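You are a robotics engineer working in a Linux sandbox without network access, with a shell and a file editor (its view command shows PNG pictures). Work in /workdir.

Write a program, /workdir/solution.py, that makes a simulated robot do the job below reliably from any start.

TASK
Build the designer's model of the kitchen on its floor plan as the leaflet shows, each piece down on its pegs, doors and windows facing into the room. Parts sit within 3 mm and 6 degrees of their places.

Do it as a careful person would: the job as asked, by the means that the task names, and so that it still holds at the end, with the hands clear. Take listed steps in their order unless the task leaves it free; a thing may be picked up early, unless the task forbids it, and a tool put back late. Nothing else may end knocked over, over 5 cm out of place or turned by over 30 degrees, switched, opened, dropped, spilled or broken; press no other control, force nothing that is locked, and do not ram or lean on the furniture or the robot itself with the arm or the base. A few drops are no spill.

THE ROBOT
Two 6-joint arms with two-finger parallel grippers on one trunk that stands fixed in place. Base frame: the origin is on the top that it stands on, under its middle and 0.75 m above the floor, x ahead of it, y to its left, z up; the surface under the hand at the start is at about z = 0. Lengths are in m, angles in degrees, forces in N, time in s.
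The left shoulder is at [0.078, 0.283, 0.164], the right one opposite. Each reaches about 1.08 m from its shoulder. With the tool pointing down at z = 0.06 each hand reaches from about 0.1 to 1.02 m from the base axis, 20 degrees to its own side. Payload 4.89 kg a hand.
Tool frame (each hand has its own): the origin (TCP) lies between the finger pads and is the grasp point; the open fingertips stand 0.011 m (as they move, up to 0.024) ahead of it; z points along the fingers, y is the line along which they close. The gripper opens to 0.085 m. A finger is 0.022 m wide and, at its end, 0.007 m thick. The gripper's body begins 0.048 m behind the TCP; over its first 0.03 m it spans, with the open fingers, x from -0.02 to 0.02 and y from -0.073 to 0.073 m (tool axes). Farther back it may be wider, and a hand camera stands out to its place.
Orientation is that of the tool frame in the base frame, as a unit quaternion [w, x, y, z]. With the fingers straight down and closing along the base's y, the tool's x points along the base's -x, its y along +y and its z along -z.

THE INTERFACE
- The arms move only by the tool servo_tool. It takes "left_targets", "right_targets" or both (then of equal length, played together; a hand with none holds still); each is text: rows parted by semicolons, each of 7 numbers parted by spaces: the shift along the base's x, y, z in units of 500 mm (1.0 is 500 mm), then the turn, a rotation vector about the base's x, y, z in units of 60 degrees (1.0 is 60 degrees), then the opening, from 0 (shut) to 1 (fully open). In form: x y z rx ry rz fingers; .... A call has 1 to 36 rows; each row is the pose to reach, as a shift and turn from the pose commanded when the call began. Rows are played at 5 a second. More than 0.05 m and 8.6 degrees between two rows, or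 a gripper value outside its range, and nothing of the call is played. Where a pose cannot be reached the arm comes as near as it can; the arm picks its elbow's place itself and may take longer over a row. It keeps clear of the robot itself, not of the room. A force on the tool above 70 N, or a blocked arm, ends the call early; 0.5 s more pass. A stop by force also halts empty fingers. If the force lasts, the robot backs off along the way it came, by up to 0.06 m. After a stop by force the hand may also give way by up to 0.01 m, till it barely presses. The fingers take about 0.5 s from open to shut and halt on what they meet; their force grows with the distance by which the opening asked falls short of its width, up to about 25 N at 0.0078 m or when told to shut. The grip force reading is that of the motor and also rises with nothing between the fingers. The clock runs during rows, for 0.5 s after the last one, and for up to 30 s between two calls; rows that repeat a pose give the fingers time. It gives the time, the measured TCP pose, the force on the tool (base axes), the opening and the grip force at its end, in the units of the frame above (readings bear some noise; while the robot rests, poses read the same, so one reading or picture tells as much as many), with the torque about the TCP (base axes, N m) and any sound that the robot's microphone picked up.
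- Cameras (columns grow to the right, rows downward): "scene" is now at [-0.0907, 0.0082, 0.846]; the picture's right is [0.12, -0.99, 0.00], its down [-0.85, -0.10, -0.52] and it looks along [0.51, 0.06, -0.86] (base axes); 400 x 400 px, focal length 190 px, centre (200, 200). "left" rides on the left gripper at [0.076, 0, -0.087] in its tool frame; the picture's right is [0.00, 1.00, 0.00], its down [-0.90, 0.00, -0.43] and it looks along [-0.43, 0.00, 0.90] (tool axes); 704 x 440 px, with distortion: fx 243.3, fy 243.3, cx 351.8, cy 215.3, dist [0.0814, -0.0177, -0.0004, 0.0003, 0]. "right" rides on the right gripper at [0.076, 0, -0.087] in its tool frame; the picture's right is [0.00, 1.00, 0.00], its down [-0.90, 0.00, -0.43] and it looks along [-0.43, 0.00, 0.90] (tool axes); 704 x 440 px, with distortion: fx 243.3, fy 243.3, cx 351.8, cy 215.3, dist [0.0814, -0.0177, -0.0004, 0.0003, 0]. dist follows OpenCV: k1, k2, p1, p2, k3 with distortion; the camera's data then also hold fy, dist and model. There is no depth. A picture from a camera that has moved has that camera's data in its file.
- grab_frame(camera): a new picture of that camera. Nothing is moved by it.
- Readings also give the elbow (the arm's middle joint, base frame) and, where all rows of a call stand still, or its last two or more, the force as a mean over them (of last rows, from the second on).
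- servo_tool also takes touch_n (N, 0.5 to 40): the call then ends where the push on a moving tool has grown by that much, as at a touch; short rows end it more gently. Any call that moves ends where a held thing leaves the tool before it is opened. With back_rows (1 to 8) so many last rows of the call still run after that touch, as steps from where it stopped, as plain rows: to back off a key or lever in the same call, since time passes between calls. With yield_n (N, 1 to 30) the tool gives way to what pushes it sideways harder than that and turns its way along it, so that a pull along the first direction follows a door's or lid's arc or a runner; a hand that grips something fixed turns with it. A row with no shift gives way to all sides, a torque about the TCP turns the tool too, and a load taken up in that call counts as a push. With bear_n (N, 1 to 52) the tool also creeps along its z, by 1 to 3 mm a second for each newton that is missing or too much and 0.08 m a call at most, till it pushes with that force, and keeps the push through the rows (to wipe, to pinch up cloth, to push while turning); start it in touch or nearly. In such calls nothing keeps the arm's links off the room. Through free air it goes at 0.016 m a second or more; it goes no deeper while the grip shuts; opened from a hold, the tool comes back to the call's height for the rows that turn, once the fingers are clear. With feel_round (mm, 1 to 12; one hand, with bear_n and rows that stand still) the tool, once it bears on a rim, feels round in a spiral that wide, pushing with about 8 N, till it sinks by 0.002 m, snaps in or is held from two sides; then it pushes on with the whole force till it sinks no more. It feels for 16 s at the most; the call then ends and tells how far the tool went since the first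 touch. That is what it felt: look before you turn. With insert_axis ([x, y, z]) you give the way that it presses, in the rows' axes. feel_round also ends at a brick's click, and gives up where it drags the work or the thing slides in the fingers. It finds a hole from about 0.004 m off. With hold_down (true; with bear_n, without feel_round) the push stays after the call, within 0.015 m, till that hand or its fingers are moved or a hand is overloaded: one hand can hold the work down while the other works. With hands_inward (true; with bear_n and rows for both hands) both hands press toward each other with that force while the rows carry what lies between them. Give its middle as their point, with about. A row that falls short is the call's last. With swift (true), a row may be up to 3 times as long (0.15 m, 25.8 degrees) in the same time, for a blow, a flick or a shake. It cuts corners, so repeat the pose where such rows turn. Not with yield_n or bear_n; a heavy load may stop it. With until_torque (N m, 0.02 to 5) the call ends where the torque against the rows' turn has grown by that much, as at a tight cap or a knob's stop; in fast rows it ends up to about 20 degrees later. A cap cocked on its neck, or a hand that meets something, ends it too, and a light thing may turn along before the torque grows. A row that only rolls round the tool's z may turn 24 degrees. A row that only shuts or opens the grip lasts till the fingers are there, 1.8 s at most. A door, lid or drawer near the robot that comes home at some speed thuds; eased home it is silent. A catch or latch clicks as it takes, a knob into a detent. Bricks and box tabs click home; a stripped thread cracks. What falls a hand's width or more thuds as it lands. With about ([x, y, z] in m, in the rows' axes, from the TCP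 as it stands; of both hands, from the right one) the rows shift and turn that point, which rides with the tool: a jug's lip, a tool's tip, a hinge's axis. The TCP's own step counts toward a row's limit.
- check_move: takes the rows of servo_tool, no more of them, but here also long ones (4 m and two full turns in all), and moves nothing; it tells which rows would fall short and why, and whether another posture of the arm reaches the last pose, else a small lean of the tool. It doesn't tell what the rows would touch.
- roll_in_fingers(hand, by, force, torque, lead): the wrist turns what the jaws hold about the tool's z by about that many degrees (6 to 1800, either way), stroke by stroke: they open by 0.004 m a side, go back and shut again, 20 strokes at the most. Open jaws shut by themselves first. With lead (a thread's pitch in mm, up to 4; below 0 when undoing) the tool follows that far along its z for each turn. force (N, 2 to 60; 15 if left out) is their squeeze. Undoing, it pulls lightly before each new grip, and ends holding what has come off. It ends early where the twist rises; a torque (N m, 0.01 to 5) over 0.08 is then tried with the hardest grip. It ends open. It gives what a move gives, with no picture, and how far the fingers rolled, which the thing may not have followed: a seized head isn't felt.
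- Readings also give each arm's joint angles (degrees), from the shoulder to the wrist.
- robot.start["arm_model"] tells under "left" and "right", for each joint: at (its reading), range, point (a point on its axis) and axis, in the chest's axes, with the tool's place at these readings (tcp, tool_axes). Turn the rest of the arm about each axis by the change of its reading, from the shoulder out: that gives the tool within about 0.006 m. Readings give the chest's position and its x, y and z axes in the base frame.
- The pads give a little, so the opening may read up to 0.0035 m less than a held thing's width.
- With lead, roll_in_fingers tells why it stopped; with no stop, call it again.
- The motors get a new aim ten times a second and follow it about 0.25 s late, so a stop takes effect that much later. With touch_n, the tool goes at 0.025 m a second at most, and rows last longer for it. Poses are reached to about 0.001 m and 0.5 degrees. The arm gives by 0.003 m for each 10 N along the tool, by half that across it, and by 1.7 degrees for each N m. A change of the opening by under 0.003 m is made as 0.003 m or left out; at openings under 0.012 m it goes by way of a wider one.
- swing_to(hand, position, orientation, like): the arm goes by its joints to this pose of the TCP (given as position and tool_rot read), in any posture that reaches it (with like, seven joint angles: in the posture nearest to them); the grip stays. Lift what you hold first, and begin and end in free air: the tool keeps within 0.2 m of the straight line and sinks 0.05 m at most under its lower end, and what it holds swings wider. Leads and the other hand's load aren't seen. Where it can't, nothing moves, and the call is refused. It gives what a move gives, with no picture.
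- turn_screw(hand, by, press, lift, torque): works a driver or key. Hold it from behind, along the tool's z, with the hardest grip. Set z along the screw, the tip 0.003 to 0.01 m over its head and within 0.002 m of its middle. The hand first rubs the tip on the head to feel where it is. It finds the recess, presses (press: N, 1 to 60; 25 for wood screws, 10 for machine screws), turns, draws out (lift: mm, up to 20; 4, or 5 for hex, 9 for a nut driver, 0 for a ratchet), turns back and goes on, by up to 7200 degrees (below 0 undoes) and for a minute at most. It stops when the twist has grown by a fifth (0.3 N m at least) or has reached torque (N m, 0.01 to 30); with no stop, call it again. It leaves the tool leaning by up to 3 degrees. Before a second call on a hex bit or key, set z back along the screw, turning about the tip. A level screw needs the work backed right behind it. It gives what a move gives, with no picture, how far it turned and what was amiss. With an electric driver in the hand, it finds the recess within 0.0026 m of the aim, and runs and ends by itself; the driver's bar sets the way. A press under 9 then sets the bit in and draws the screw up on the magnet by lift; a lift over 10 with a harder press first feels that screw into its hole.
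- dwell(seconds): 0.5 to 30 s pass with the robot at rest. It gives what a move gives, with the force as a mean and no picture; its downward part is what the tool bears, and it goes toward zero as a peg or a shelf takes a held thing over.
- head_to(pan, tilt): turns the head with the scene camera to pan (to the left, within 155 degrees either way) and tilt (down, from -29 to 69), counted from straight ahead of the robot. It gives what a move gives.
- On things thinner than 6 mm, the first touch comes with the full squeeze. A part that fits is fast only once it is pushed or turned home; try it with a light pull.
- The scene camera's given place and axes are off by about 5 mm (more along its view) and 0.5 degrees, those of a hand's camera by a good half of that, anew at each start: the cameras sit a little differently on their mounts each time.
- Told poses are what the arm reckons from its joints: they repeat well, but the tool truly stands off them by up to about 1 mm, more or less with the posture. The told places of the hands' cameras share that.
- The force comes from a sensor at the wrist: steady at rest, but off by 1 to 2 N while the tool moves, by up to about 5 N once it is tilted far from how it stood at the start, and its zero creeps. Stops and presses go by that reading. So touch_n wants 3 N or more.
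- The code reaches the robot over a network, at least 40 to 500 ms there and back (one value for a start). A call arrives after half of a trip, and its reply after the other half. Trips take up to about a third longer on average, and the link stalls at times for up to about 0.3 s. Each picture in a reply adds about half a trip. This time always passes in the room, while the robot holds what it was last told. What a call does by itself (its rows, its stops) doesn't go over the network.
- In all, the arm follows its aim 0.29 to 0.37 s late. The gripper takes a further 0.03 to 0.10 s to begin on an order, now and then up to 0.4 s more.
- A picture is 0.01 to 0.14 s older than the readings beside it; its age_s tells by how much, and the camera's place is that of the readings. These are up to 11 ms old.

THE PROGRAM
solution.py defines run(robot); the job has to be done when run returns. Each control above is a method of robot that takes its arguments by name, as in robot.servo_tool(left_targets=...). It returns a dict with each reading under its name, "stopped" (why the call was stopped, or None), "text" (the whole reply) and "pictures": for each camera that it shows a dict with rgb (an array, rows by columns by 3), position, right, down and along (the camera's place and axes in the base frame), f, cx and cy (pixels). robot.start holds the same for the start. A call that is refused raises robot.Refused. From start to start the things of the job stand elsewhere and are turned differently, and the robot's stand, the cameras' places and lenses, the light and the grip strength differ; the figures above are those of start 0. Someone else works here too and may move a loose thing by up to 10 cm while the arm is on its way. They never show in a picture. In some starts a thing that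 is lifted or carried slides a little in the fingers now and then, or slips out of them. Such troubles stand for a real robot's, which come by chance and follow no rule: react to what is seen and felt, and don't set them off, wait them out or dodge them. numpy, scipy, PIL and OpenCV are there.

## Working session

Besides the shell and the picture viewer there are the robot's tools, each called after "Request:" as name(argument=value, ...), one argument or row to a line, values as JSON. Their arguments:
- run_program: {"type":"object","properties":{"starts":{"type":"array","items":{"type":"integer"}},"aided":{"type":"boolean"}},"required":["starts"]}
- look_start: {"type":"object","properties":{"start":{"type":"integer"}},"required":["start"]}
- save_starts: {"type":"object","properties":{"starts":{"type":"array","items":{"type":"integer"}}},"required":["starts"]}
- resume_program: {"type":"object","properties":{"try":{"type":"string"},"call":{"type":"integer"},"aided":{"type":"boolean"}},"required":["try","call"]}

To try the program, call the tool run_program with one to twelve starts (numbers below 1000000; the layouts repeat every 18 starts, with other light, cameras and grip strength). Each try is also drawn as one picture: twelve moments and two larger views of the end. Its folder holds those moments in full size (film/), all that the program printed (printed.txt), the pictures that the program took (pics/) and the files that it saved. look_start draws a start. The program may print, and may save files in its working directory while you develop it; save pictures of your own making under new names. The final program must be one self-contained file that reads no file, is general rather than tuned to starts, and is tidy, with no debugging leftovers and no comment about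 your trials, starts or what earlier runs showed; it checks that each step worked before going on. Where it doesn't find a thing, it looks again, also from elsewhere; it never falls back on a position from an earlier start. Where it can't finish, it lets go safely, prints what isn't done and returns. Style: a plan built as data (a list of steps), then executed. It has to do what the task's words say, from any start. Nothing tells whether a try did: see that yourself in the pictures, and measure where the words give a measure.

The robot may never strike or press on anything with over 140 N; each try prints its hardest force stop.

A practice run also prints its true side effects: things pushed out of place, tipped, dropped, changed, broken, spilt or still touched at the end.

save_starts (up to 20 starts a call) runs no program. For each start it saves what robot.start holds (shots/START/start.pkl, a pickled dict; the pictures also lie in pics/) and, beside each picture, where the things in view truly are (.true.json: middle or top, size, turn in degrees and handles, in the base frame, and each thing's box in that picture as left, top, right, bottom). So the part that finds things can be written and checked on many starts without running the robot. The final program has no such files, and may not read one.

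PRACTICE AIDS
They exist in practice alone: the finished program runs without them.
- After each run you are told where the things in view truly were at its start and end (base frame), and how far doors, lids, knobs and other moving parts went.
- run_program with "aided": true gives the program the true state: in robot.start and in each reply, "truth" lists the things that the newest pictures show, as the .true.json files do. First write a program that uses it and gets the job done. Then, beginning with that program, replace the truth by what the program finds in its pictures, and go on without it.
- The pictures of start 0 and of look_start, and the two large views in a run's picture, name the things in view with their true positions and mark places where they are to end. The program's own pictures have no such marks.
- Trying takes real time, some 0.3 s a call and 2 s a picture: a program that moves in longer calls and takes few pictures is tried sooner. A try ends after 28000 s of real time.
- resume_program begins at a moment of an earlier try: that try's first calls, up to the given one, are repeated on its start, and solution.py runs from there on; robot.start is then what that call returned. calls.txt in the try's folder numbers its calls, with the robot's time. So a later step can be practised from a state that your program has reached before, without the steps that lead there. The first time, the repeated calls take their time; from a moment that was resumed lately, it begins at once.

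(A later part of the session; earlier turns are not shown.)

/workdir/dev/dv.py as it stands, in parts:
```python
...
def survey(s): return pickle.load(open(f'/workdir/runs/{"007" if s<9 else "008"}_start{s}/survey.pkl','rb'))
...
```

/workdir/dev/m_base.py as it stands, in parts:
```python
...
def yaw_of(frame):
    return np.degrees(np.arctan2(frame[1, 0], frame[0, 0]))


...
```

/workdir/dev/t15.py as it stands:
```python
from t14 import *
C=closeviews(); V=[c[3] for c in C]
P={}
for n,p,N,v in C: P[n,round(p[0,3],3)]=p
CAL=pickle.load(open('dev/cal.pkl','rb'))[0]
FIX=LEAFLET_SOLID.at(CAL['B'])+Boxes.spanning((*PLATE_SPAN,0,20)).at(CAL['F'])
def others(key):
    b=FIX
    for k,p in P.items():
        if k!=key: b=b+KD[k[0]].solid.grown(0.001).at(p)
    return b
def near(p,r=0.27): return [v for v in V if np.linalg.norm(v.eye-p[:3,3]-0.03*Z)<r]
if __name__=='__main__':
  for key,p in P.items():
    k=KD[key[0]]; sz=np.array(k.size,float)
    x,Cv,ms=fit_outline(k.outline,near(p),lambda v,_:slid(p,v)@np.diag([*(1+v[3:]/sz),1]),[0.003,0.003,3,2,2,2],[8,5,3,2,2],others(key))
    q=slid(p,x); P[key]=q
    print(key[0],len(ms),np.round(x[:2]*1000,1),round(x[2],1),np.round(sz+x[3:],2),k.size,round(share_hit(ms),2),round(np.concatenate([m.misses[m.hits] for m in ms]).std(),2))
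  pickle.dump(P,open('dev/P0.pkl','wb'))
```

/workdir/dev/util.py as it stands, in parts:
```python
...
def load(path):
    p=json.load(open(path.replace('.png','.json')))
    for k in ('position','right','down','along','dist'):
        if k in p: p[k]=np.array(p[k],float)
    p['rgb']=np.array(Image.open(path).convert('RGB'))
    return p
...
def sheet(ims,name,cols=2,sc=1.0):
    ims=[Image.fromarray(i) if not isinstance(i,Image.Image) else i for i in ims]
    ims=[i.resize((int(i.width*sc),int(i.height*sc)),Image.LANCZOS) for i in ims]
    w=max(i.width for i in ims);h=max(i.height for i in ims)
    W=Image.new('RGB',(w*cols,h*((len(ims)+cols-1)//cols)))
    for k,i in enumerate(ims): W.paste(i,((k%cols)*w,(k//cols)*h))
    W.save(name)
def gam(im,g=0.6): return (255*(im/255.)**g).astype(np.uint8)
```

```bash
cd /workdir && ls -la . runs runs/010_start0 runs/007_start0 shots | head -120; head -60 alltruth.txt; cat dev/x_survey.py dev/util.py
```

```text
.:
total 104
drwxr-xr-x  7 agent agent  4096 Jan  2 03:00 .
drwxr-xr-x 22 root  root   4096 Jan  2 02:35 ..
-rw-r--r--  1 agent agent 26079 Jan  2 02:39 alltruth.txt
drwxr-xr-x  2 agent agent  4096 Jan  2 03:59 dev
drwxr-xr-x  2 agent agent  4096 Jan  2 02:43 pics
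drwxr-xr-x 27 agent agent  4096 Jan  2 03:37 runs
drwxr-xr-x 20 agent agent  4096 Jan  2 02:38 shots
-rw-r--r--  1 agent agent 42669 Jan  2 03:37 solution.py
drwxr-xr-x  3 agent agent  4096 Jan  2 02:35 start0

runs:
total 108
drwxr-xr-x 27 agent agent 4096 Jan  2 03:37 .
drwxr-xr-x  7 agent agent 4096 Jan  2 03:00 ..
drwxr-xr-x  3 agent agent 4096 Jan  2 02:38 002_start1
drwxr-xr-x  4 agent agent 4096 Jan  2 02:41 003_start0
drwxr-xr-x  4 agent agent 4096 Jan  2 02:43 004_start0
drwxr-xr-x  4 agent agent 4096 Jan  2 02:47 005_start0
drwxr-xr-x  4 agent agent 4096 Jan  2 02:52 006_start11
drwxr-xr-x  4 agent agent 4096 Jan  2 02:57 007_start0
drwxr-xr-x  4 agent agent 4096 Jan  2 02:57 007_start1
drwxr-xr-x  4 agent agent 4096 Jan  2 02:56 007_start2
drwxr-xr-x  4 agent agent 4096 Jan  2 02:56 007_start3
drwxr-xr-x  4 agent agent 4096 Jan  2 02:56 007_start4
drwxr-xr-x  4 agent agent 4096 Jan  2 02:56 007_start5
drwxr-xr-x  4 agent agent 4096 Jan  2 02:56 007_start6
drwxr-xr-x  4 agent agent 4096 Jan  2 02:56 007_start7
drwxr-xr-x  4 agent agent 4096 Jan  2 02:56 007_start8
drwxr-xr-x  4 agent agent 4096 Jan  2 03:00 008_start10
drwxr-xr-x  4 agent agent 4096 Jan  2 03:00 008_start11
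drwxr-xr-x  4 agent agent 4096 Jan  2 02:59 008_start12
drwxr-xr-x  4 agent agent 4096 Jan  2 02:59 008_start13
drwxr-xr-x  4 agent agent 4096 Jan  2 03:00 008_start14
drwxr-xr-x  4 agent agent 4096 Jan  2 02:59 008_start15
drwxr-xr-x  4 agent agent 4096 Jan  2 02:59 008_start16
drwxr-xr-x  4 agent agent 4096 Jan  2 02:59 008_start17
drwxr-xr-x  4 agent agent 4096 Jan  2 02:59 008_start9
drwxr-xr-x  4 agent agent 4096 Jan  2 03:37 009_start0
drwxr-xr-x  4 agent agent 4096 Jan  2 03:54 010_start0

runs/007_start0:
total 19552
drwxr-xr-x  4 agent agent     4096 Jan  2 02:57 .
drwxr-xr-x 27 agent agent     4096 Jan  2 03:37 ..
-rw-r--r--  1 agent agent      931 Jan  1  1970 calls.txt
drwxr-xr-x  2 agent agent     4096 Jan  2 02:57 film
-rw-r--r--  1 agent agent  1298587 Jan  1  1970 film.png
drwxr-xr-x  2 agent agent     4096 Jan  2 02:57 pics
-rw-r--r--  1 agent agent        0 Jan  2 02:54 printed.txt
-rw-r--r--  1 agent agent     4736 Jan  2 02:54 solution.py
-rw-r--r--  1 agent agent 18687750 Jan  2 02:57 survey.pkl

runs/010_start0:
total 95696
drwxr-xr-x  4 agent agent     4096 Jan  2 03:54 .
drwxr-xr-x 27 agent agent     4096 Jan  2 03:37 ..
-rw-r--r--  1 agent agent     5948 Jan  1  1970 calls.txt
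-rw-r--r--  1 agent agent 96698684 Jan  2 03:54 close.pkl
drwxr-xr-x  2 agent agent     4096 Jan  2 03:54 film
-rw-r--r--  1 agent agent  1207287 Jan  1  1970 film.png
drwxr-xr-x  2 agent agent    12288 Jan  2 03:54 pics
-rw-r--r--  1 agent agent     2133 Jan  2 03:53 printed.txt
-rw-r--r--  1 agent agent    42669 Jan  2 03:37 solution.py

shots:
total 80
drwxr-xr-x 20 agent agent 4096 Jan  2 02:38 .
drwxr-xr-x  7 agent agent 4096 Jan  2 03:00 ..
drwxr-xr-x  3 agent agent 4096 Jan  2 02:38 0
drwxr-xr-x  3 agent agent 4096 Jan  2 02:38 1
drwxr-xr-x  3 agent agent 4096 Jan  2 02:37 10
drwxr-xr-x  3 agent agent 4096 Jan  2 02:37 11
drwxr-xr-x  3 agent agent 4096 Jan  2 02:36 12
drwxr-xr-x  3 agent agent 4096 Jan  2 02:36 13
drwxr-xr-x  3 agent agent 4096 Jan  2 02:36 14
drwxr-xr-x  3 agent agent 4096 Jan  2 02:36 15
drwxr-xr-x  3 agent agent 4096 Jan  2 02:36 16
drwxr-xr-x  3 agent agent 4096 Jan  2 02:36 17
drwxr-xr-x  3 agent agent 4096 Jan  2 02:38 2
drwxr-xr-x  3 agent agent 4096 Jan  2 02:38 3
drwxr-xr-x  3 agent agent 4096 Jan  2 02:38 4
drwxr-xr-x  3 agent agent 4096 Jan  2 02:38 5
drwxr-xr-x  3 agent agent 4096 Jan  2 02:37 6
drwxr-xr-x  3 agent agent 4096 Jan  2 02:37 7
drwxr-xr-x  3 agent agent 4096 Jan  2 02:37 8
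drwxr-xr-x  3 agent agent 4096 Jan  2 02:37 9
--- 0 16
   beadboard niche    [0.324, -0.195, 0.017] [0.079, 0.018, 0.033] -90.0 0 [0.0, 0.033] []
   china cupboard     [0.409, -0.217, 0.024] [0.079, 0.022, 0.047] -100.0 0 [0.0, 0.047] []
   crown molding      [0.156, -0.282, 0.006] [0.136, 0.033, 0.012] 1.0 0 [0.0, 0.012] []
   drawer chest       [0.277, -0.251, 0.028] [0.079, 0.033, 0.056] -90.0 0 [0.0, 0.056] []
   floor              [0.346, 0.046, 0.013] [0.356, 0.262, 0.026] -89.0 0 [0.0, 0.026] []
   fridge             [0.669, 0.388, 0.052] [0.05, 0.042, 0.104] -156.0 0 [0.0, 0.104] []
   fridge cupboard    [0.584, 0.354, 0.016] [0.05, 0.042, 0.032] 147.0 0 [0.0, 0.032] []
   hutch wall         [0.29, 0.526, 0.078] [0.224, 0.012, 0.14] 4.0 0 [0.008, 0.148] []
   island base        [0.325, 0.313, 0.025] [0.048, 0.118, 0.049] -180.0 0 [0.0, 0.049] []
   island top         [0.194, 0.339, 0.005] [0.055, 0.126, 0.01] 15.0 0 [0.0, 0.01] []
   microwave          [0.21, -0.347, 0.009] [0.02, 0.028, 0.017] 34.0 0 [0.0, 0.017] []
   pantry             [0.408, -0.303, 0.066] [0.027, 0.033, 0.131] -100.0 0 [0.0, 0.131] []
   pantry             [0.671, -0.247, 0.066] [0.027, 0.033, 0.131] -13.0 0 [0.0, 0.131] []
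   pedal bin          [0.624, -0.215, 0.012] [0.016, 0.016, 0.023] 128.0 0 [0.0, 0.023] []
   sink counter       [0.414, 0.312, 0.012] [0.034, 0.135, 0.024] 162.0 0 [0.0, 0.024] []
   sink unit          [0.498, 0.364, 0.024] [0.032, 0.133, 0.047] -168.0 0 [0.0, 0.047] []
--- 1 16
   beadboard niche    [0.349, -0.204, 0.017] [0.079, 0.018, 0.033] -83.0 0 [0.0, 0.033] []
   china cupboard     [0.42, -0.194, 0.024] [0.079, 0.022, 0.047] -91.0 0 [0.0, 0.047] []
   crown molding      [0.152, -0.341, 0.006] [0.136, 0.033, 0.012] -86.0 0 [0.0, 0.012] []
   drawer chest       [0.278, -0.197, 0.028] [0.079, 0.033, 0.056] 118.0 0 [0.0, 0.056] []
   floor              [0.364, 0.051, 0.013] [0.356, 0.262, 0.026] -91.0 0 [0.0, 0.026] []
   fridge             [0.566, 0.331, 0.052] [0.05, 0.042, 0.104] 43.0 0 [0.0, 0.104] []
   fridge cupboard    [0.66, 0.401, 0.016] [0.05, 0.042, 0.032] 77.0 0 [0.0, 0.032] []
   hutch wall         [0.334, 0.503, 0.078] [0.224, 0.012, 0.14] -4.0 0 [0.008, 0.148] []
   island base        [0.327, 0.329, 0.025] [0.048, 0.118, 0.049] 177.0 0 [0.0, 0.049] []
   island top         [0.244, 0.343, 0.005] [0.055, 0.126, 0.01] -8.0 0 [0.0, 0.01] []
   microwave          [0.607, -0.237, 0.009] [0.02, 0.028, 0.017] -129.0 0 [0.0, 0.017] []
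   pantry             [0.14, -0.214, 0.066] [0.027, 0.033, 0.131] -40.0 0 [0.0, 0.131] []
   pantry             [0.369, -0.286, 0.066] [0.027, 0.033, 0.131] -92.0 0 [0.0, 0.131] []
   pedal bin          [0.6, -0.366, 0.012] [0.016, 0.016, 0.023] -66.0 0 [0.0, 0.023] []
   sink counter       [0.525, 0.483, 0.012] [0.034, 0.135, 0.024] -5.0 0 [0.0, 0.024] []
   sink unit          [0.473, 0.325, 0.024] [0.032, 0.133, 0.047] -172.0 0 [0.0, 0.047] []
--- 2 16
   arch               [0.318, 0.48, 0.078] [0.116, 0.012, 0.14] -2.0 0 [0.008, 0.148] []
   beadboard niche    [0.263, -0.283, 0.017] [0.079, 0.018, 0.033] -50.0 0 [0.0, 0.033] []
   china cupboard     [0.389, -0.202, 0.024] [0.079, 0.022, 0.047] 70.0 0 [0.0, 0.047] []
   crown molding      [0.272, -0.189, 0.006] [0.136, 0.033, 0.012] -2.0 0 [0.0, 0.012] []
   drawer chest       [0.625, -0.249, 0.028] [0.079, 0.033, 0.056] -155.0 0 [0.0, 0.056] []
   floor              [0.35, 0.058, 0.013] [0.356, 0.262, 0.026] -94.0 0 [0.0, 0.026] []
   fridge             [0.601, 0.327, 0.052] [0.05, 0.042, 0.104] -62.0 0 [0.0, 0.104] []
   fridge cupboard    [0.513, 0.328, 0.016] [0.05, 0.042, 0.032] 71.0 0 [0.0, 0.032] []
   hutch wall         [0.319, 0.53, 0.078] [0.224, 0.012, 0.14] -2.0 0 [0.008, 0.148] []
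   island base        [0.367, 0.336, 0.025] [0.048, 0.118, 0.049] 93.0 0 [0.0, 0.049] []
   microwave          [0.403, -0.304, 0.009] [0.02, 0.028, 0.017] -51.0 0 [0.0, 0.017] []
   pantry             [0.253, 0.151, 0.034] [0.027, 0.033, 0.131] -173.0 90 [0.02, 0.047] []
   pantry             [0.555, -0.447, 0.066] [0.027, 0.033, 0.131] 98.0 0 [0.0, 0.131] []
   patio door wall    [0.37, -0.377, 0.071] [0.012, 0.236, 0.125] -89.0 0 [0.008, 0.133] []
   sink counter       [0.448, 0.41, 0.012] [0.034, 0.135, 0.024] 83.0 0 [0.0, 0.024] []
   sink unit          [0.629, 0.447, 0.024] [0.032, 0.133, 0.047] -180.0 0 [0.0, 0.047] []
--- 3 16
   arch               [0.353, 0.46, 0.078] [0.116, 0.012, 0.14] 0.0 0 [0.008, 0.148] []
   beadboard niche    [0.363, -0.257, 0.017] [0.079, 0.018, 0.033] -97.0 0 [0.0, 0.033] []
   china cupboard     [0.554, -0.352, 0.024] [0.079, 0.022, 0.047] 102.0 0 [0.0, 0.047] []
   crown molding      [0.1, -0.227, 0.006] [0.136, 0.033, 0.012] -10.0 0 [0.0, 0.012] []
   drawer chest       [0.302, -0.201, 0.028] [0.079, 0.033, 0.056] -80.0 0 [0.0, 0.056] []
   floor              [0.351, 0.041, 0.013] [0.356, 0.262, 0.026] -88.0 0 [0.0, 0.026] []
   fridge             [0.537, 0.488, 0.052] [0.05, 0.042, 0.104] 57.0 0 [0.0, 0.104] []
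   fridge cupboard    [0.579, 0.327, 0.016] [0.05, 0.042, 0.032] -26.0 0 [0.0, 0.032] []
import pickle
DOWN=np.diag([-1.,1,-1])
def tool_pose(p,yaw,lean=(0,0,0)): return pose(p,turn(lean)@turn(yaw*Z)@DOWN)
class Arm:
    def __init__(s,robot,side):
        s.robot=robot;s.side=side;s.inward=1 if side=='right' else -1
        s.base=np.array([0.06,-0.42*s.inward,0.164]); s.reading=robot.start
        s.aim=s.measured(); s.opening=1
    def measured(s):
        q=s.reading[s.side+'_tool_rot']
        return pose(s.reading[s.side+'_position'],Rotation.from_quat([*q[1:],q[0]]).as_matrix())
    def yaw_lean(s,T):
        w=T[:3,3]-0.242*T[:3,2]-s.base
        psi=np.arctan2(w[1],w[0])-s.inward*np.arcsin(min(1,0.134/np.hypot(*w[:2])))
        n=np.array([-np.sin(psi),np.cos(psi),0]); a5=unit(np.cross(T[:3,2],n))
        rel=np.degrees(np.arctan2(np.cross(a5,T[:3,0])@T[:3,2],-a5@T[:3,0]))
        ax=np.cross(-Z,T[:3,2]); lean=unit(ax)*np.degrees(np.arctan2(np.linalg.norm(ax),-T[2,2]))
        yaw=yaw_of(turn(-lean)@T[:3,:3]@DOWN)
        ref=np.degrees(psi)+rel
        return ref+wrap(yaw-ref),lean
    def go(s,T,hold=1):
        y0,l0=s.yaw_lean(s.aim);y1,l1=s.yaw_lean(T);p0=s.aim[:3,3];p1=T[:3,3]
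        n=int(np.ceil(max(np.linalg.norm(p1-p0)/0.045,np.hypot(y1-y0,np.linalg.norm(l1-l0))/8,1)))
        path=[tool_pose(p0+(p1-p0)*t,y0+(y1-y0)*t,l0+(l1-l0)*t) for t in np.arange(1,n+1)/n]+[T]*hold
        while path:
            k=min(len(path),36)
            while sum(np.linalg.norm(rotvec_of(a@inv(b))) for a,b in zip(path[:k],[s.aim]+path))>170: k-=1
            rows=[np.r_[(P[:3,3]-s.aim[:3,3])/0.5,rotvec_of(P@inv(s.aim))/60,s.opening] for P in path[:k]]
            s.reading=s.robot.servo_tool(**{s.side+'_targets':'; '.join(' '.join('%.5f'%v for v in r) for r in rows)})
            if s.reading['stopped']: print('STOP',s.reading['stopped'])
            s.aim=path[k-1];path=path[k:]
        M=s.measured(); e=np.linalg.norm(M[:3,3]-T[:3,3])
        if e>0.003: print('off',s.side,e,T[:3,3])
def run(robot):
    out=[]
    arms={k:Arm(robot,k) for k in ('left','right')}
    def shot(a,T,tag):
        a.go(T,2)
        g=robot.grab_frame(camera=a.side)
        out.append(dict(tag=tag,side=a.side,aim=T,pic=g['pictures'][a.side],truth=g.get('truth'),r={k:v for k,v in a.reading.items() if k not in('pictures','truth')}))
    def side_pose(a,x,yaw,tilt,z):
        s=a.inward
        lean=-tilt*s*X
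        w=np.array([x,s*(-0.29+(x-0.025)*0.268),z+0.242*np.cos(np.radians(tilt))])
        R=tool_pose((0,0,0),yaw*s,lean)[:3,:3]
        return pose(w+0.242*R[:,2],R)
    for a in arms.values():
        a.go(shifted(a.aim,(0,0,0.33-a.aim[2,3])))
    arms['left'].go(tool_pose((0.5,0.33,0.33),0))
    for side in ('right','left'):
        a=arms[side]; s=a.inward
        shot(a,tool_pose((0.34,0,0.28),0,10*Y),'cal')
        shot(a,tool_pose((0.33,-0.02*s,0.19),-90*s),'cal')
        shot(a,tool_pose((0.33,0.02*s,0.19),90*s),'cal')
        shot(a,tool_pose((0.27,-0.03*s,0.24),180),'cal')
        for x,yaw,tilt,z in ((0.25,90,25,0.27),(0.42,90,25,0.28),(0.58,90,25,0.31),(0.54,0,25,0.32),(0.45,-90,0,0.27),(0.25,-90,0,0.26)):
            shot(a,side_pose(a,x,yaw,tilt,z),'side')
    pickle.dump(out,open('survey.pkl','wb'))
import numpy as np, cv2, json, pickle
from PIL import Image
def load(path):
    p=json.load(open(path.replace('.png','.json')))
    for k in ('position','right','down','along','dist'):
        if k in p: p[k]=np.array(p[k],float)
    p['rgb']=np.array(Image.open(path).convert('RGB'))
    return p
def K(p): return np.array([[p['f'],0,p['cx']],[0,p.get('fy',p['f']),p['cy']],[0,0,1.]])
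def Rm(p):
    R=np.array([p['right'],p['down'],p['along']]); u,s,v=np.linalg.svd(R); return u@v
def ray(p,uv):
    uv=np.array(uv,float).reshape(-1,1,2)
    n=cv2.undistortPoints(uv,K(p),p.get('dist',np.zeros(5))).reshape(-1,2)
    return np.c_[n,np.ones(len(n))]@Rm(p)
def onz(p,uv,z):
    d=ray(p,uv); t=(z-p['position'][2])/d[:,2]; return p['position']+d*t[:,None]
def proj(p,X):
    X=np.array(X,float).reshape(-1,3); c=(X-p['position'])@Rm(p).T
    return cv2.projectPoints(c,np.zeros(3),np.zeros(3),K(p),p.get('dist',np.zeros(5)))[0].reshape(-1,2)
def tri(obs):
    A=np.zeros((3,3));b=np.zeros(3)
    for p,uv in obs:
        d=ray(p,uv)[0]; d/=np.linalg.norm(d); M=np.eye(3)-np.outer(d,d); A+=M;b+=M@p['position']
    return np.linalg.solve(A,b)
def sheet(ims,name,cols=2,sc=1.0):
    ims=[Image.fromarray(i) if not isinstance(i,Image.Image) else i for i in ims]
    ims=[i.resize((int(i.width*sc),int(i.height*sc)),Image.LANCZOS) for i in ims]
    w=max(i.width for i in ims);h=max(i.height for i in ims)
    W=Image.new('RGB',(w*cols,h*((len(ims)+cols-1)//cols)))
    for k,i in enumerate(ims): W.paste(i,((k%cols)*w,(k//cols)*h))
    W.save(name)
def gam(im,g=0.6): return (255*(im/255.)**g).astype(np.uint8)
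```

Request:
look_start(
  start=0,
)

```text
time: 0.0
left_position: [0.5258, 0.3471, 0.3613]
left_tool_rot: [0.001, 0.0, 1.0, -0.001]
left_contact_force: [0.0, 0.0, 0.0]
left_torque: [0.0, 0.0, 0.0]
left_width: 0.0853
left_gripper_force: 0.0
left_joint angles: [-7.7, -5.4, 0.0, 93.1, 87.7, 89.9, -7.7]
left_elbow: [0.0211, 0.4079, 0.587]
right_position: [0.5544, -0.0878, 0.3425]
right_tool_rot: [0.0, 0.001, 1.0, 0.0]
right_contact_force: [0.0, 0.0, 0.0]
right_torque: [0.0, 0.0, 0.0]
right_width: 0.0853
right_gripper_force: 0.0
right_joint angles: [20.9, 12.0, 0.0, 77.3, 89.3, 90.0, 21.0]
right_elbow: [0.1399, -0.3819, 0.5801]
chest position: [-0.0001, 0.0001, 0.1639]
chest axes: [[1.0, -0.0004, 0.0], [0.0004, 1.0, 0.0], [0.0, 0.0, 1.0]]
head pan, tilt: [6.8, 58.8]
pictures: runs/011_start0/pics/000_scene.png, runs/011_start0/pics/000_right.png, runs/011_start0/pics/000_left.png
```

View /workdir/runs/010_start0/film.png

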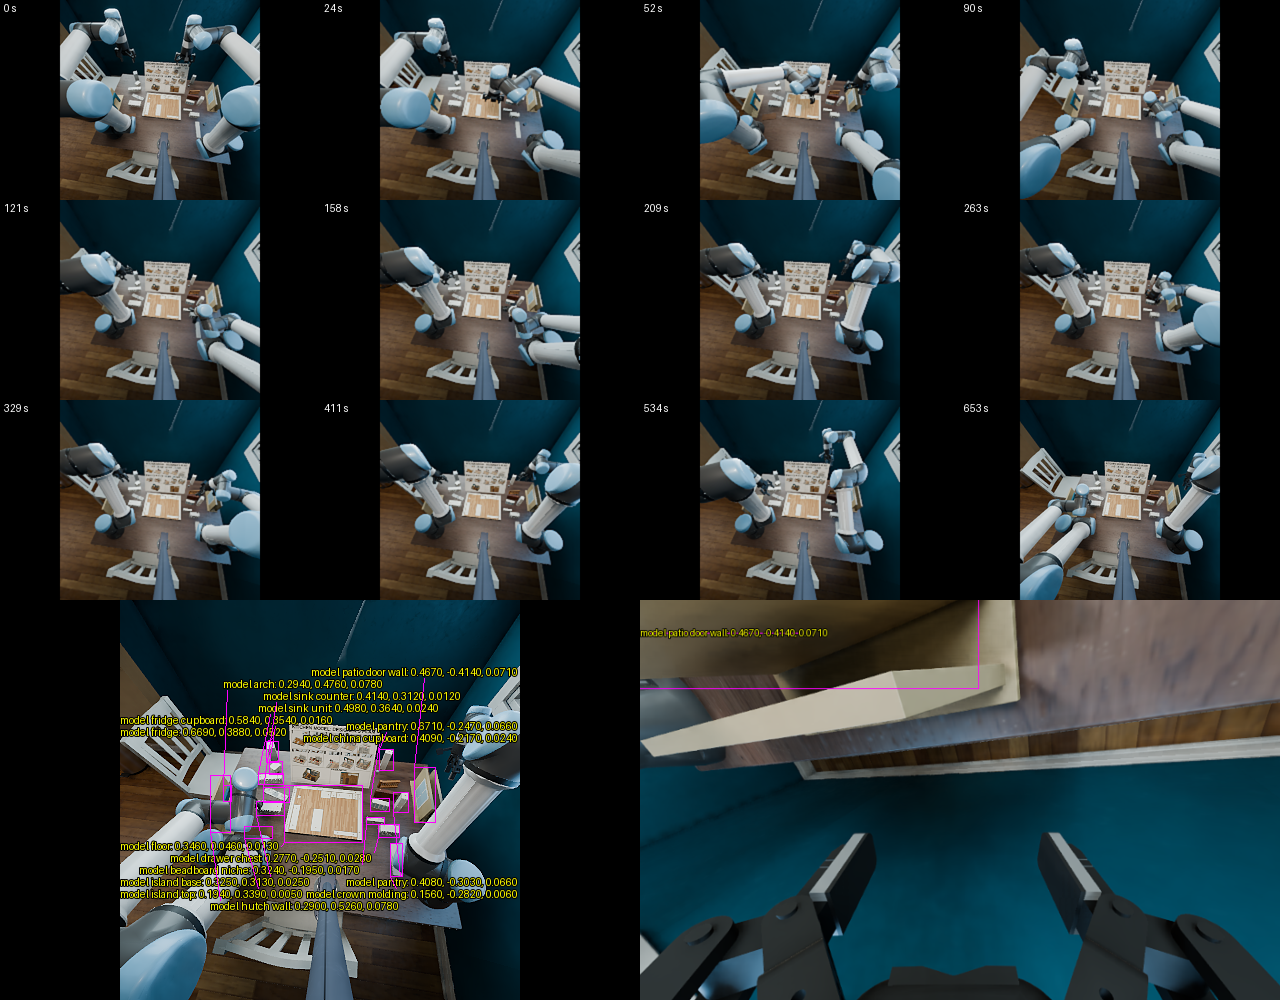

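```bash
cd /workdir; python - <<'E'
from dev.util import *
import glob
ims=[Image.open(f'runs/011_start0/pics/000_{k}.png').convert('RGB') for k in ('scene','right','left')]
sheet(ims,'/tmp/a.png',2,1.2)
E
ls pics; grep -c . alltruth.txt; awk '$0 ~ / 90 \[/ || $0 ~ / 180 \[/' alltruth.txt
```

```text
a.png
all_scene.png
b.png
c.png
leaf0.png
leaf1.png
leaf2.png
s0.png
s2.png
306
   pantry             [0.253, 0.151, 0.034] [0.027, 0.033, 0.131] -173.0 90 [0.02, 0.047] []
```

```bash
cd /workdir && python - <<'E'
import sys; sys.path.insert(0,'dev')
from dv import *
o=survey(0)
sheet([gam(o[i]['pic']['rgb'],0.8) for i in (0,1,5,15)],'/tmp/a.png',2,1.2)
for n in ('leaf0','leaf1','leaf2'): print(Image.open(f'pics/{n}.png').size)
E
```

```text
(1440, 1440)
(1440, 1440)
(1440, 1440)
```

View /tmp/a.png

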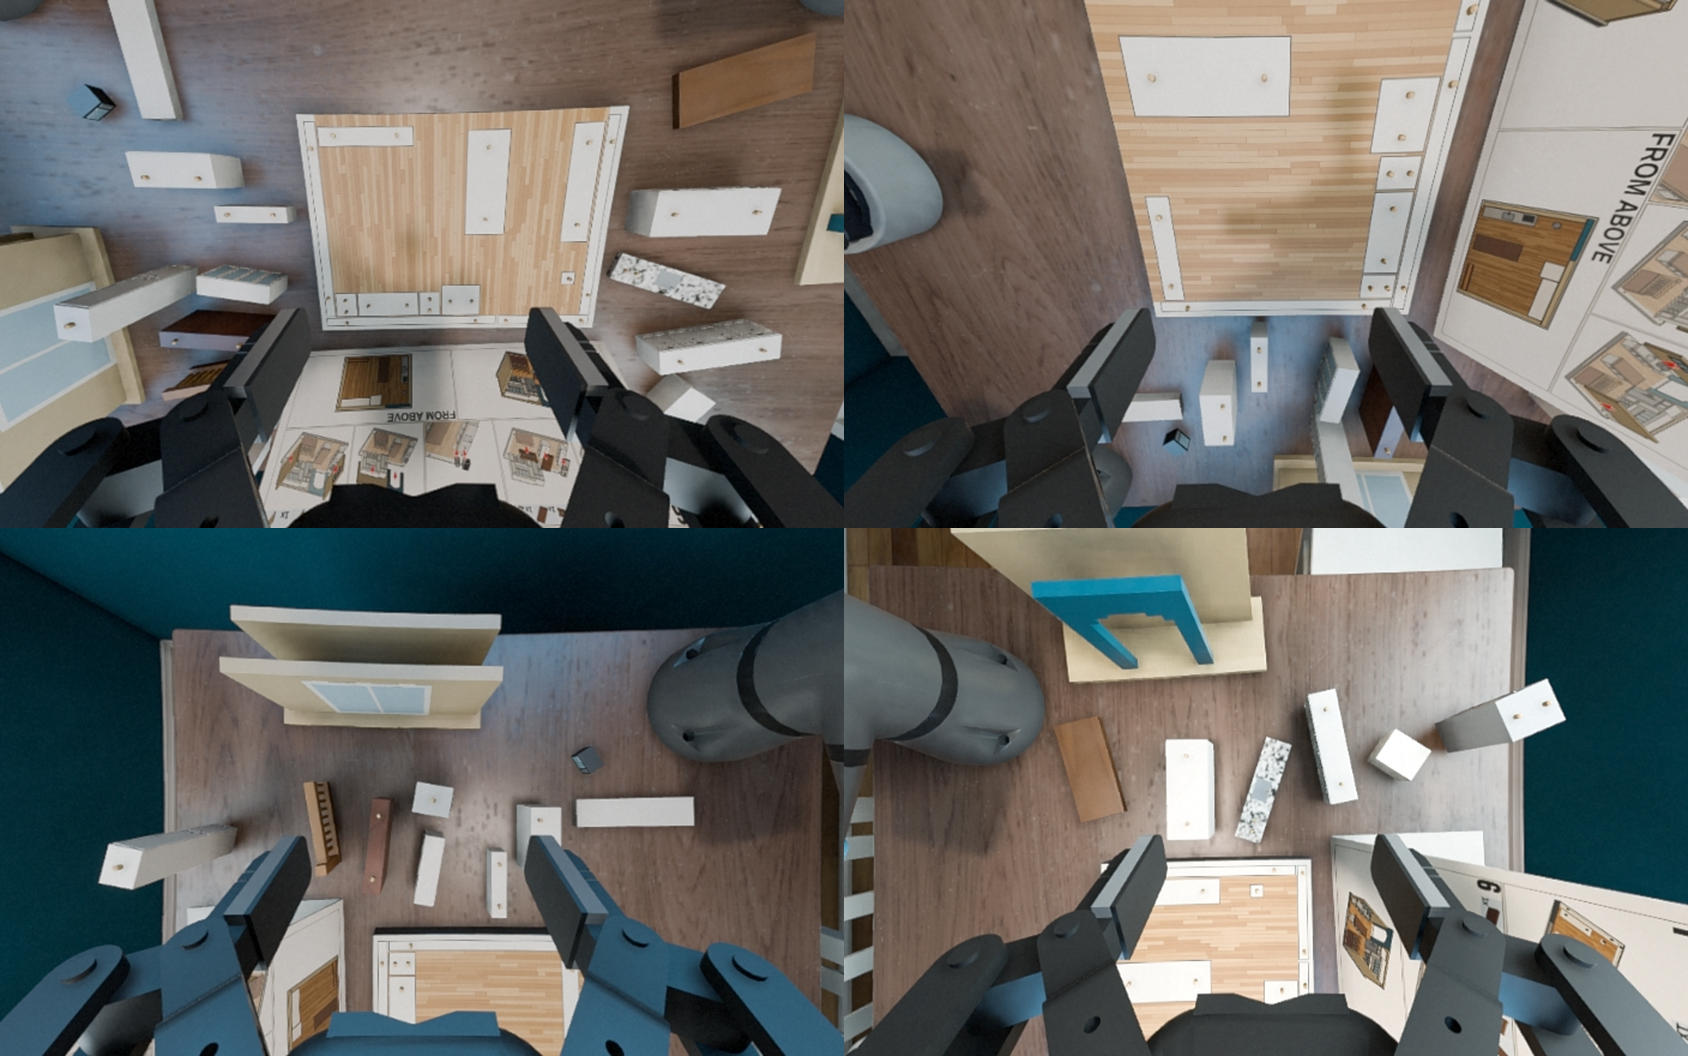

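View /workdir/pics/leaf1.png

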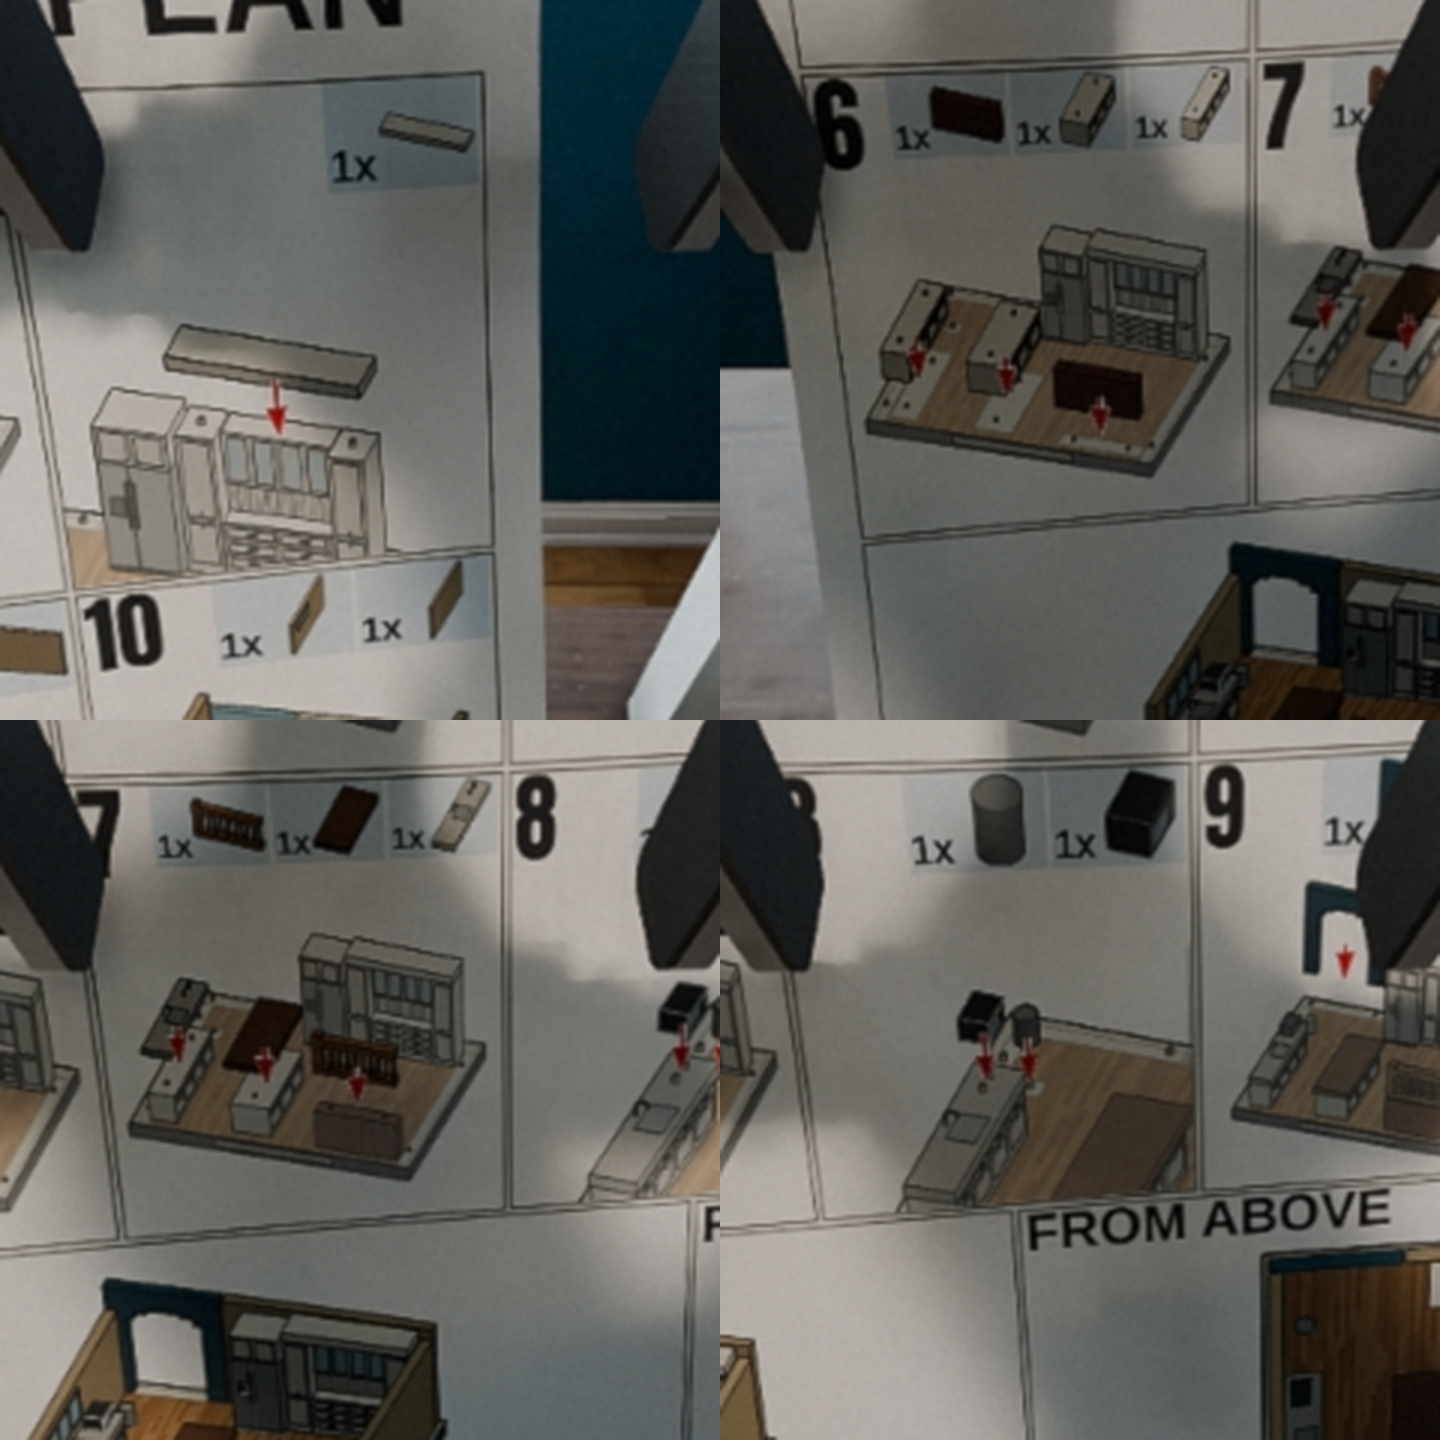

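```bash
cd /workdir && python - <<'E'
import pickle,sys
sys.path.insert(0,'dev')
from dv import *
P=pickle.load(open('dev/P0.pkl','rb'))
print(type(P)); 
for k,v in (P.items() if isinstance(P,dict) else enumerate(P)):
    try: print(k, np.round(v[:3,3],4), round(yaw_of(v),2))
    except Exception as e: print(k,type(v), str(v)[:200])
C=pickle.load(open('dev/cal.pkl','rb'))[0]; print(C['left'],C['right'],C['F'][:3,3],yaw_of(C['F']))
E
cat dev/t14.py dev/t17.py; head -30 runs/010_start0/calls.txt
```

```text
<class 'tuple'>
0 <class 'dict'> {('drawer chest', np.float64(0.277)): array([[-0.00653572,  0.99997864,  0.        ,  0.27713532],
       [-0.99997864, -0.00653572,  0.        , -0.25176929],
       [ 0.        ,  0.        ,  1.   
1 <class 'dict'> {'drawer chest': array([79.25360314, 33.01173537, 49.94588688]), 'fridge': array([50.02836734, 42.00558452, 98.0122816 ]), 'beadboard niche': array([79.16076995, 18.11396147, 26.75459765]), 'fridge cu
2 <class 'list'> [array([[-0.98488888, -0.07801414, -0.15462111,  0.29541421],
       [-0.17313888,  0.46467101,  0.86839149, -0.36712616],
       [ 0.00410113,  0.88204005, -0.47115659,  0.1095408 ],
       [ 0.     
[-1.86602150e-03 -1.00127558e-04  3.54628682e-05 -7.47271480e-02
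  2.01894207e-01 -1.08424980e-01] [0.00102497 0.00121192 0.00387405 0.064909   0.04890049 0.13660753] [0.34558862 0.0445552  0.        ] -88.99700162806998
from dv import *
def closeviews():
    out=[]
    for n,p,N,d in pickle.load(open('runs/010_start0/close.pkl','rb')):
        v=View.__new__(View); v.__dict__.update(d); v.rgb=v.rgb.astype(np.float32); out.append((n,p,N,v))
    return out
KD={st.kind.name:st.kind for st in PLAN}
def crop(v,pts,size=330,g=0.7,pad=8):
    px=v.project(pts); c=(px.min(0)+px.max(0))/2; r=np.ptp(px,axis=0).max()/2+pad; sc=size/2/r
    M=np.array([[sc,0,size/2-sc*c[0]],[0,sc,size/2-sc*c[1]]])
    return gam(np.clip(cv2.warpAffine(v.rgb,M,(size,size),flags=cv2.INTER_CUBIC),0,255),g),M
if __name__=='__main__':
    C=closeviews(); ims=[]
    for n,p,N,v in C:
        if any(a in n for a in sys.argv[1:]):
            im,M=crop(v,KD[n].solid.at(p).corners().reshape(-1,3)); im=np.ascontiguousarray(im)
            cv2.putText(im,n[:8]+' '+('+x' if N[0]>0.5 else '-x' if N[0]<-.5 else '+y' if N[1]>0 else '-y'),(2,12),0,0.45,(255,255,0)); ims.append(im)
    sheet(ims,'/tmp/a.png',4)
from t15 import *
Pn,SZ,cams=pickle.load(open('dev/P0.pkl','rb')); P.update(Pn)
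for v,c in zip(V,cams): v.camera=c
def face(key,n,R=4,off=0,pad=4,own=True,best=2):
    k=KD[key[0]]; p=P[key]; n=np.array(n,float); half=np.array(k.size)/2
    up=Y if n[2] else Z; rt=np.cross(up,n)
    w=abs(rt@half)+pad; h=abs(up@half)+pad+(6 if not n[2] else 0)
    u,t=np.meshgrid((np.arange(-w*R,w*R)+.5)/R,(np.arange(h*R,-h*R,-1)-.5)/R)
    G=apply(p,(half*Z+n*(half+off)+u[...,None]*rt+t[...,None]*up)*MM); N=p[:3,:3]@n; c=G.mean((0,1))
    ob=others(key); sc=[]
    for v in V:
        S=G[::8,::8].reshape(-1,3); vis=(v.shows(v.project(S))&~ob.hide(v.eye,S)).mean()
        sc.append(vis**3*max(0,unit(v.eye-c)@N)**(2 if n[2] else 1)/np.linalg.norm(v.eye-c)**2)
    im=np.mean([V[i].colours(V[i].project(G)) for i in np.argsort(sc)[::-1][:best]],0)
    im=gam(np.clip(im/np.percentile(im,99)*240,0,255),0.8); im=np.ascontiguousarray(im)
    for a in np.arange(-120,121,10):
        if abs(a)<w: cv2.line(im,(int((a+w)*R),0),(int((a+w)*R),5 if a else 12),(255,0,0))
        if abs(a)<h: cv2.line(im,(0,int((h-a)*R)),(5 if a else 12,int((h-a)*R)),(255,0,0))
    return im
K={k[0]:k for k in P}
def row(ims):
    h=max(i.shape[0] for i in ims); return np.hstack([np.pad(i,((0,h-i.shape[0]),(0,6),(0,0))) for i in ims])
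def col(ims):
    w=max(i.shape[1] for i in ims); return np.vstack([np.pad(i,((0,6),(0,w-i.shape[1]),(0,0))) for i in ims])
if __name__=='__main__':
    r1=row([face(K['balustrade'],-Y,5,-2,best=1),col([face(K['balustrade'],Z,5,best=2),face(K['knee wall'],Z,5,4,best=8),face(K['beadboard niche'],Z,5,4,best=6)]),col([face(K['drawer chest'],Z,5,4,best=6),face(K['microwave'],X,6,best=1)])])
    r2=row([face(K['sink counter'],Z,4,0,best=3),face(K['sink counter'],Z,4,4,best=6),face(K['sink counter'],Z,4,12,best=6),face(K['sink unit'],Z,4,4,best=6),face(K['island base'],Z,4,4,best=6),face(K['arch'],-Y,3.5,best=1),col([face(K['fridge'],Z,4,4,best=6),face(K['pantry'],Z,4,4,best=6)])])
    r3=row([face(K['patio door wall'],X,2.5,best=1),face(K['window wall'],-X,2.5,best=1)])
    Image.fromarray(col([r1,r2,r3])).save('/tmp/a.png')
    F=CAL['F']; vs=[v for v in V if np.linalg.norm(v.eye-F[:3,3])<0.36]
    x,Cv,ms=fit_outline(PLATE_FINE,vs,lambda v,_:shifted(slid(F,v),v[3]*Z),[0.003,0.003,1,0.003],[3,2,1.5],sum((KD[k[0]].solid.at(p) for k,p in P.items()),Boxes()))
    print(x,len(ms),share_hit(ms))
1 1.2 s servo_tool
2 2.7 s servo_tool
3 4.0 s servo_tool
4 6.9 s servo_tool
5 7.2 s grab_frame
6 11.6 s servo_tool
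7 12.0 s grab_frame
8 17.7 s servo_tool
9 19.6 s servo_tool
10 19.9 s grab_frame
11 24.3 s servo_tool
12 24.7 s grab_frame
13 36.0 s servo_tool
14 37.8 s servo_tool
15 41.3 s servo_tool
16 41.7 s grab_frame
17 46.0 s servo_tool
18 46.5 s grab_frame
19 52.2 s servo_tool
20 54.1 s servo_tool
21 54.6 s grab_frame
22 58.9 s servo_tool
23 59.3 s grab_frame
24 74.0 s servo_tool
25 75.8 s servo_tool
26 80.5 s servo_tool
27 81.0 s grab_frame
28 83.1 s servo_tool
29 83.5 s grab_frame
30 89.7 s servo_tool
```

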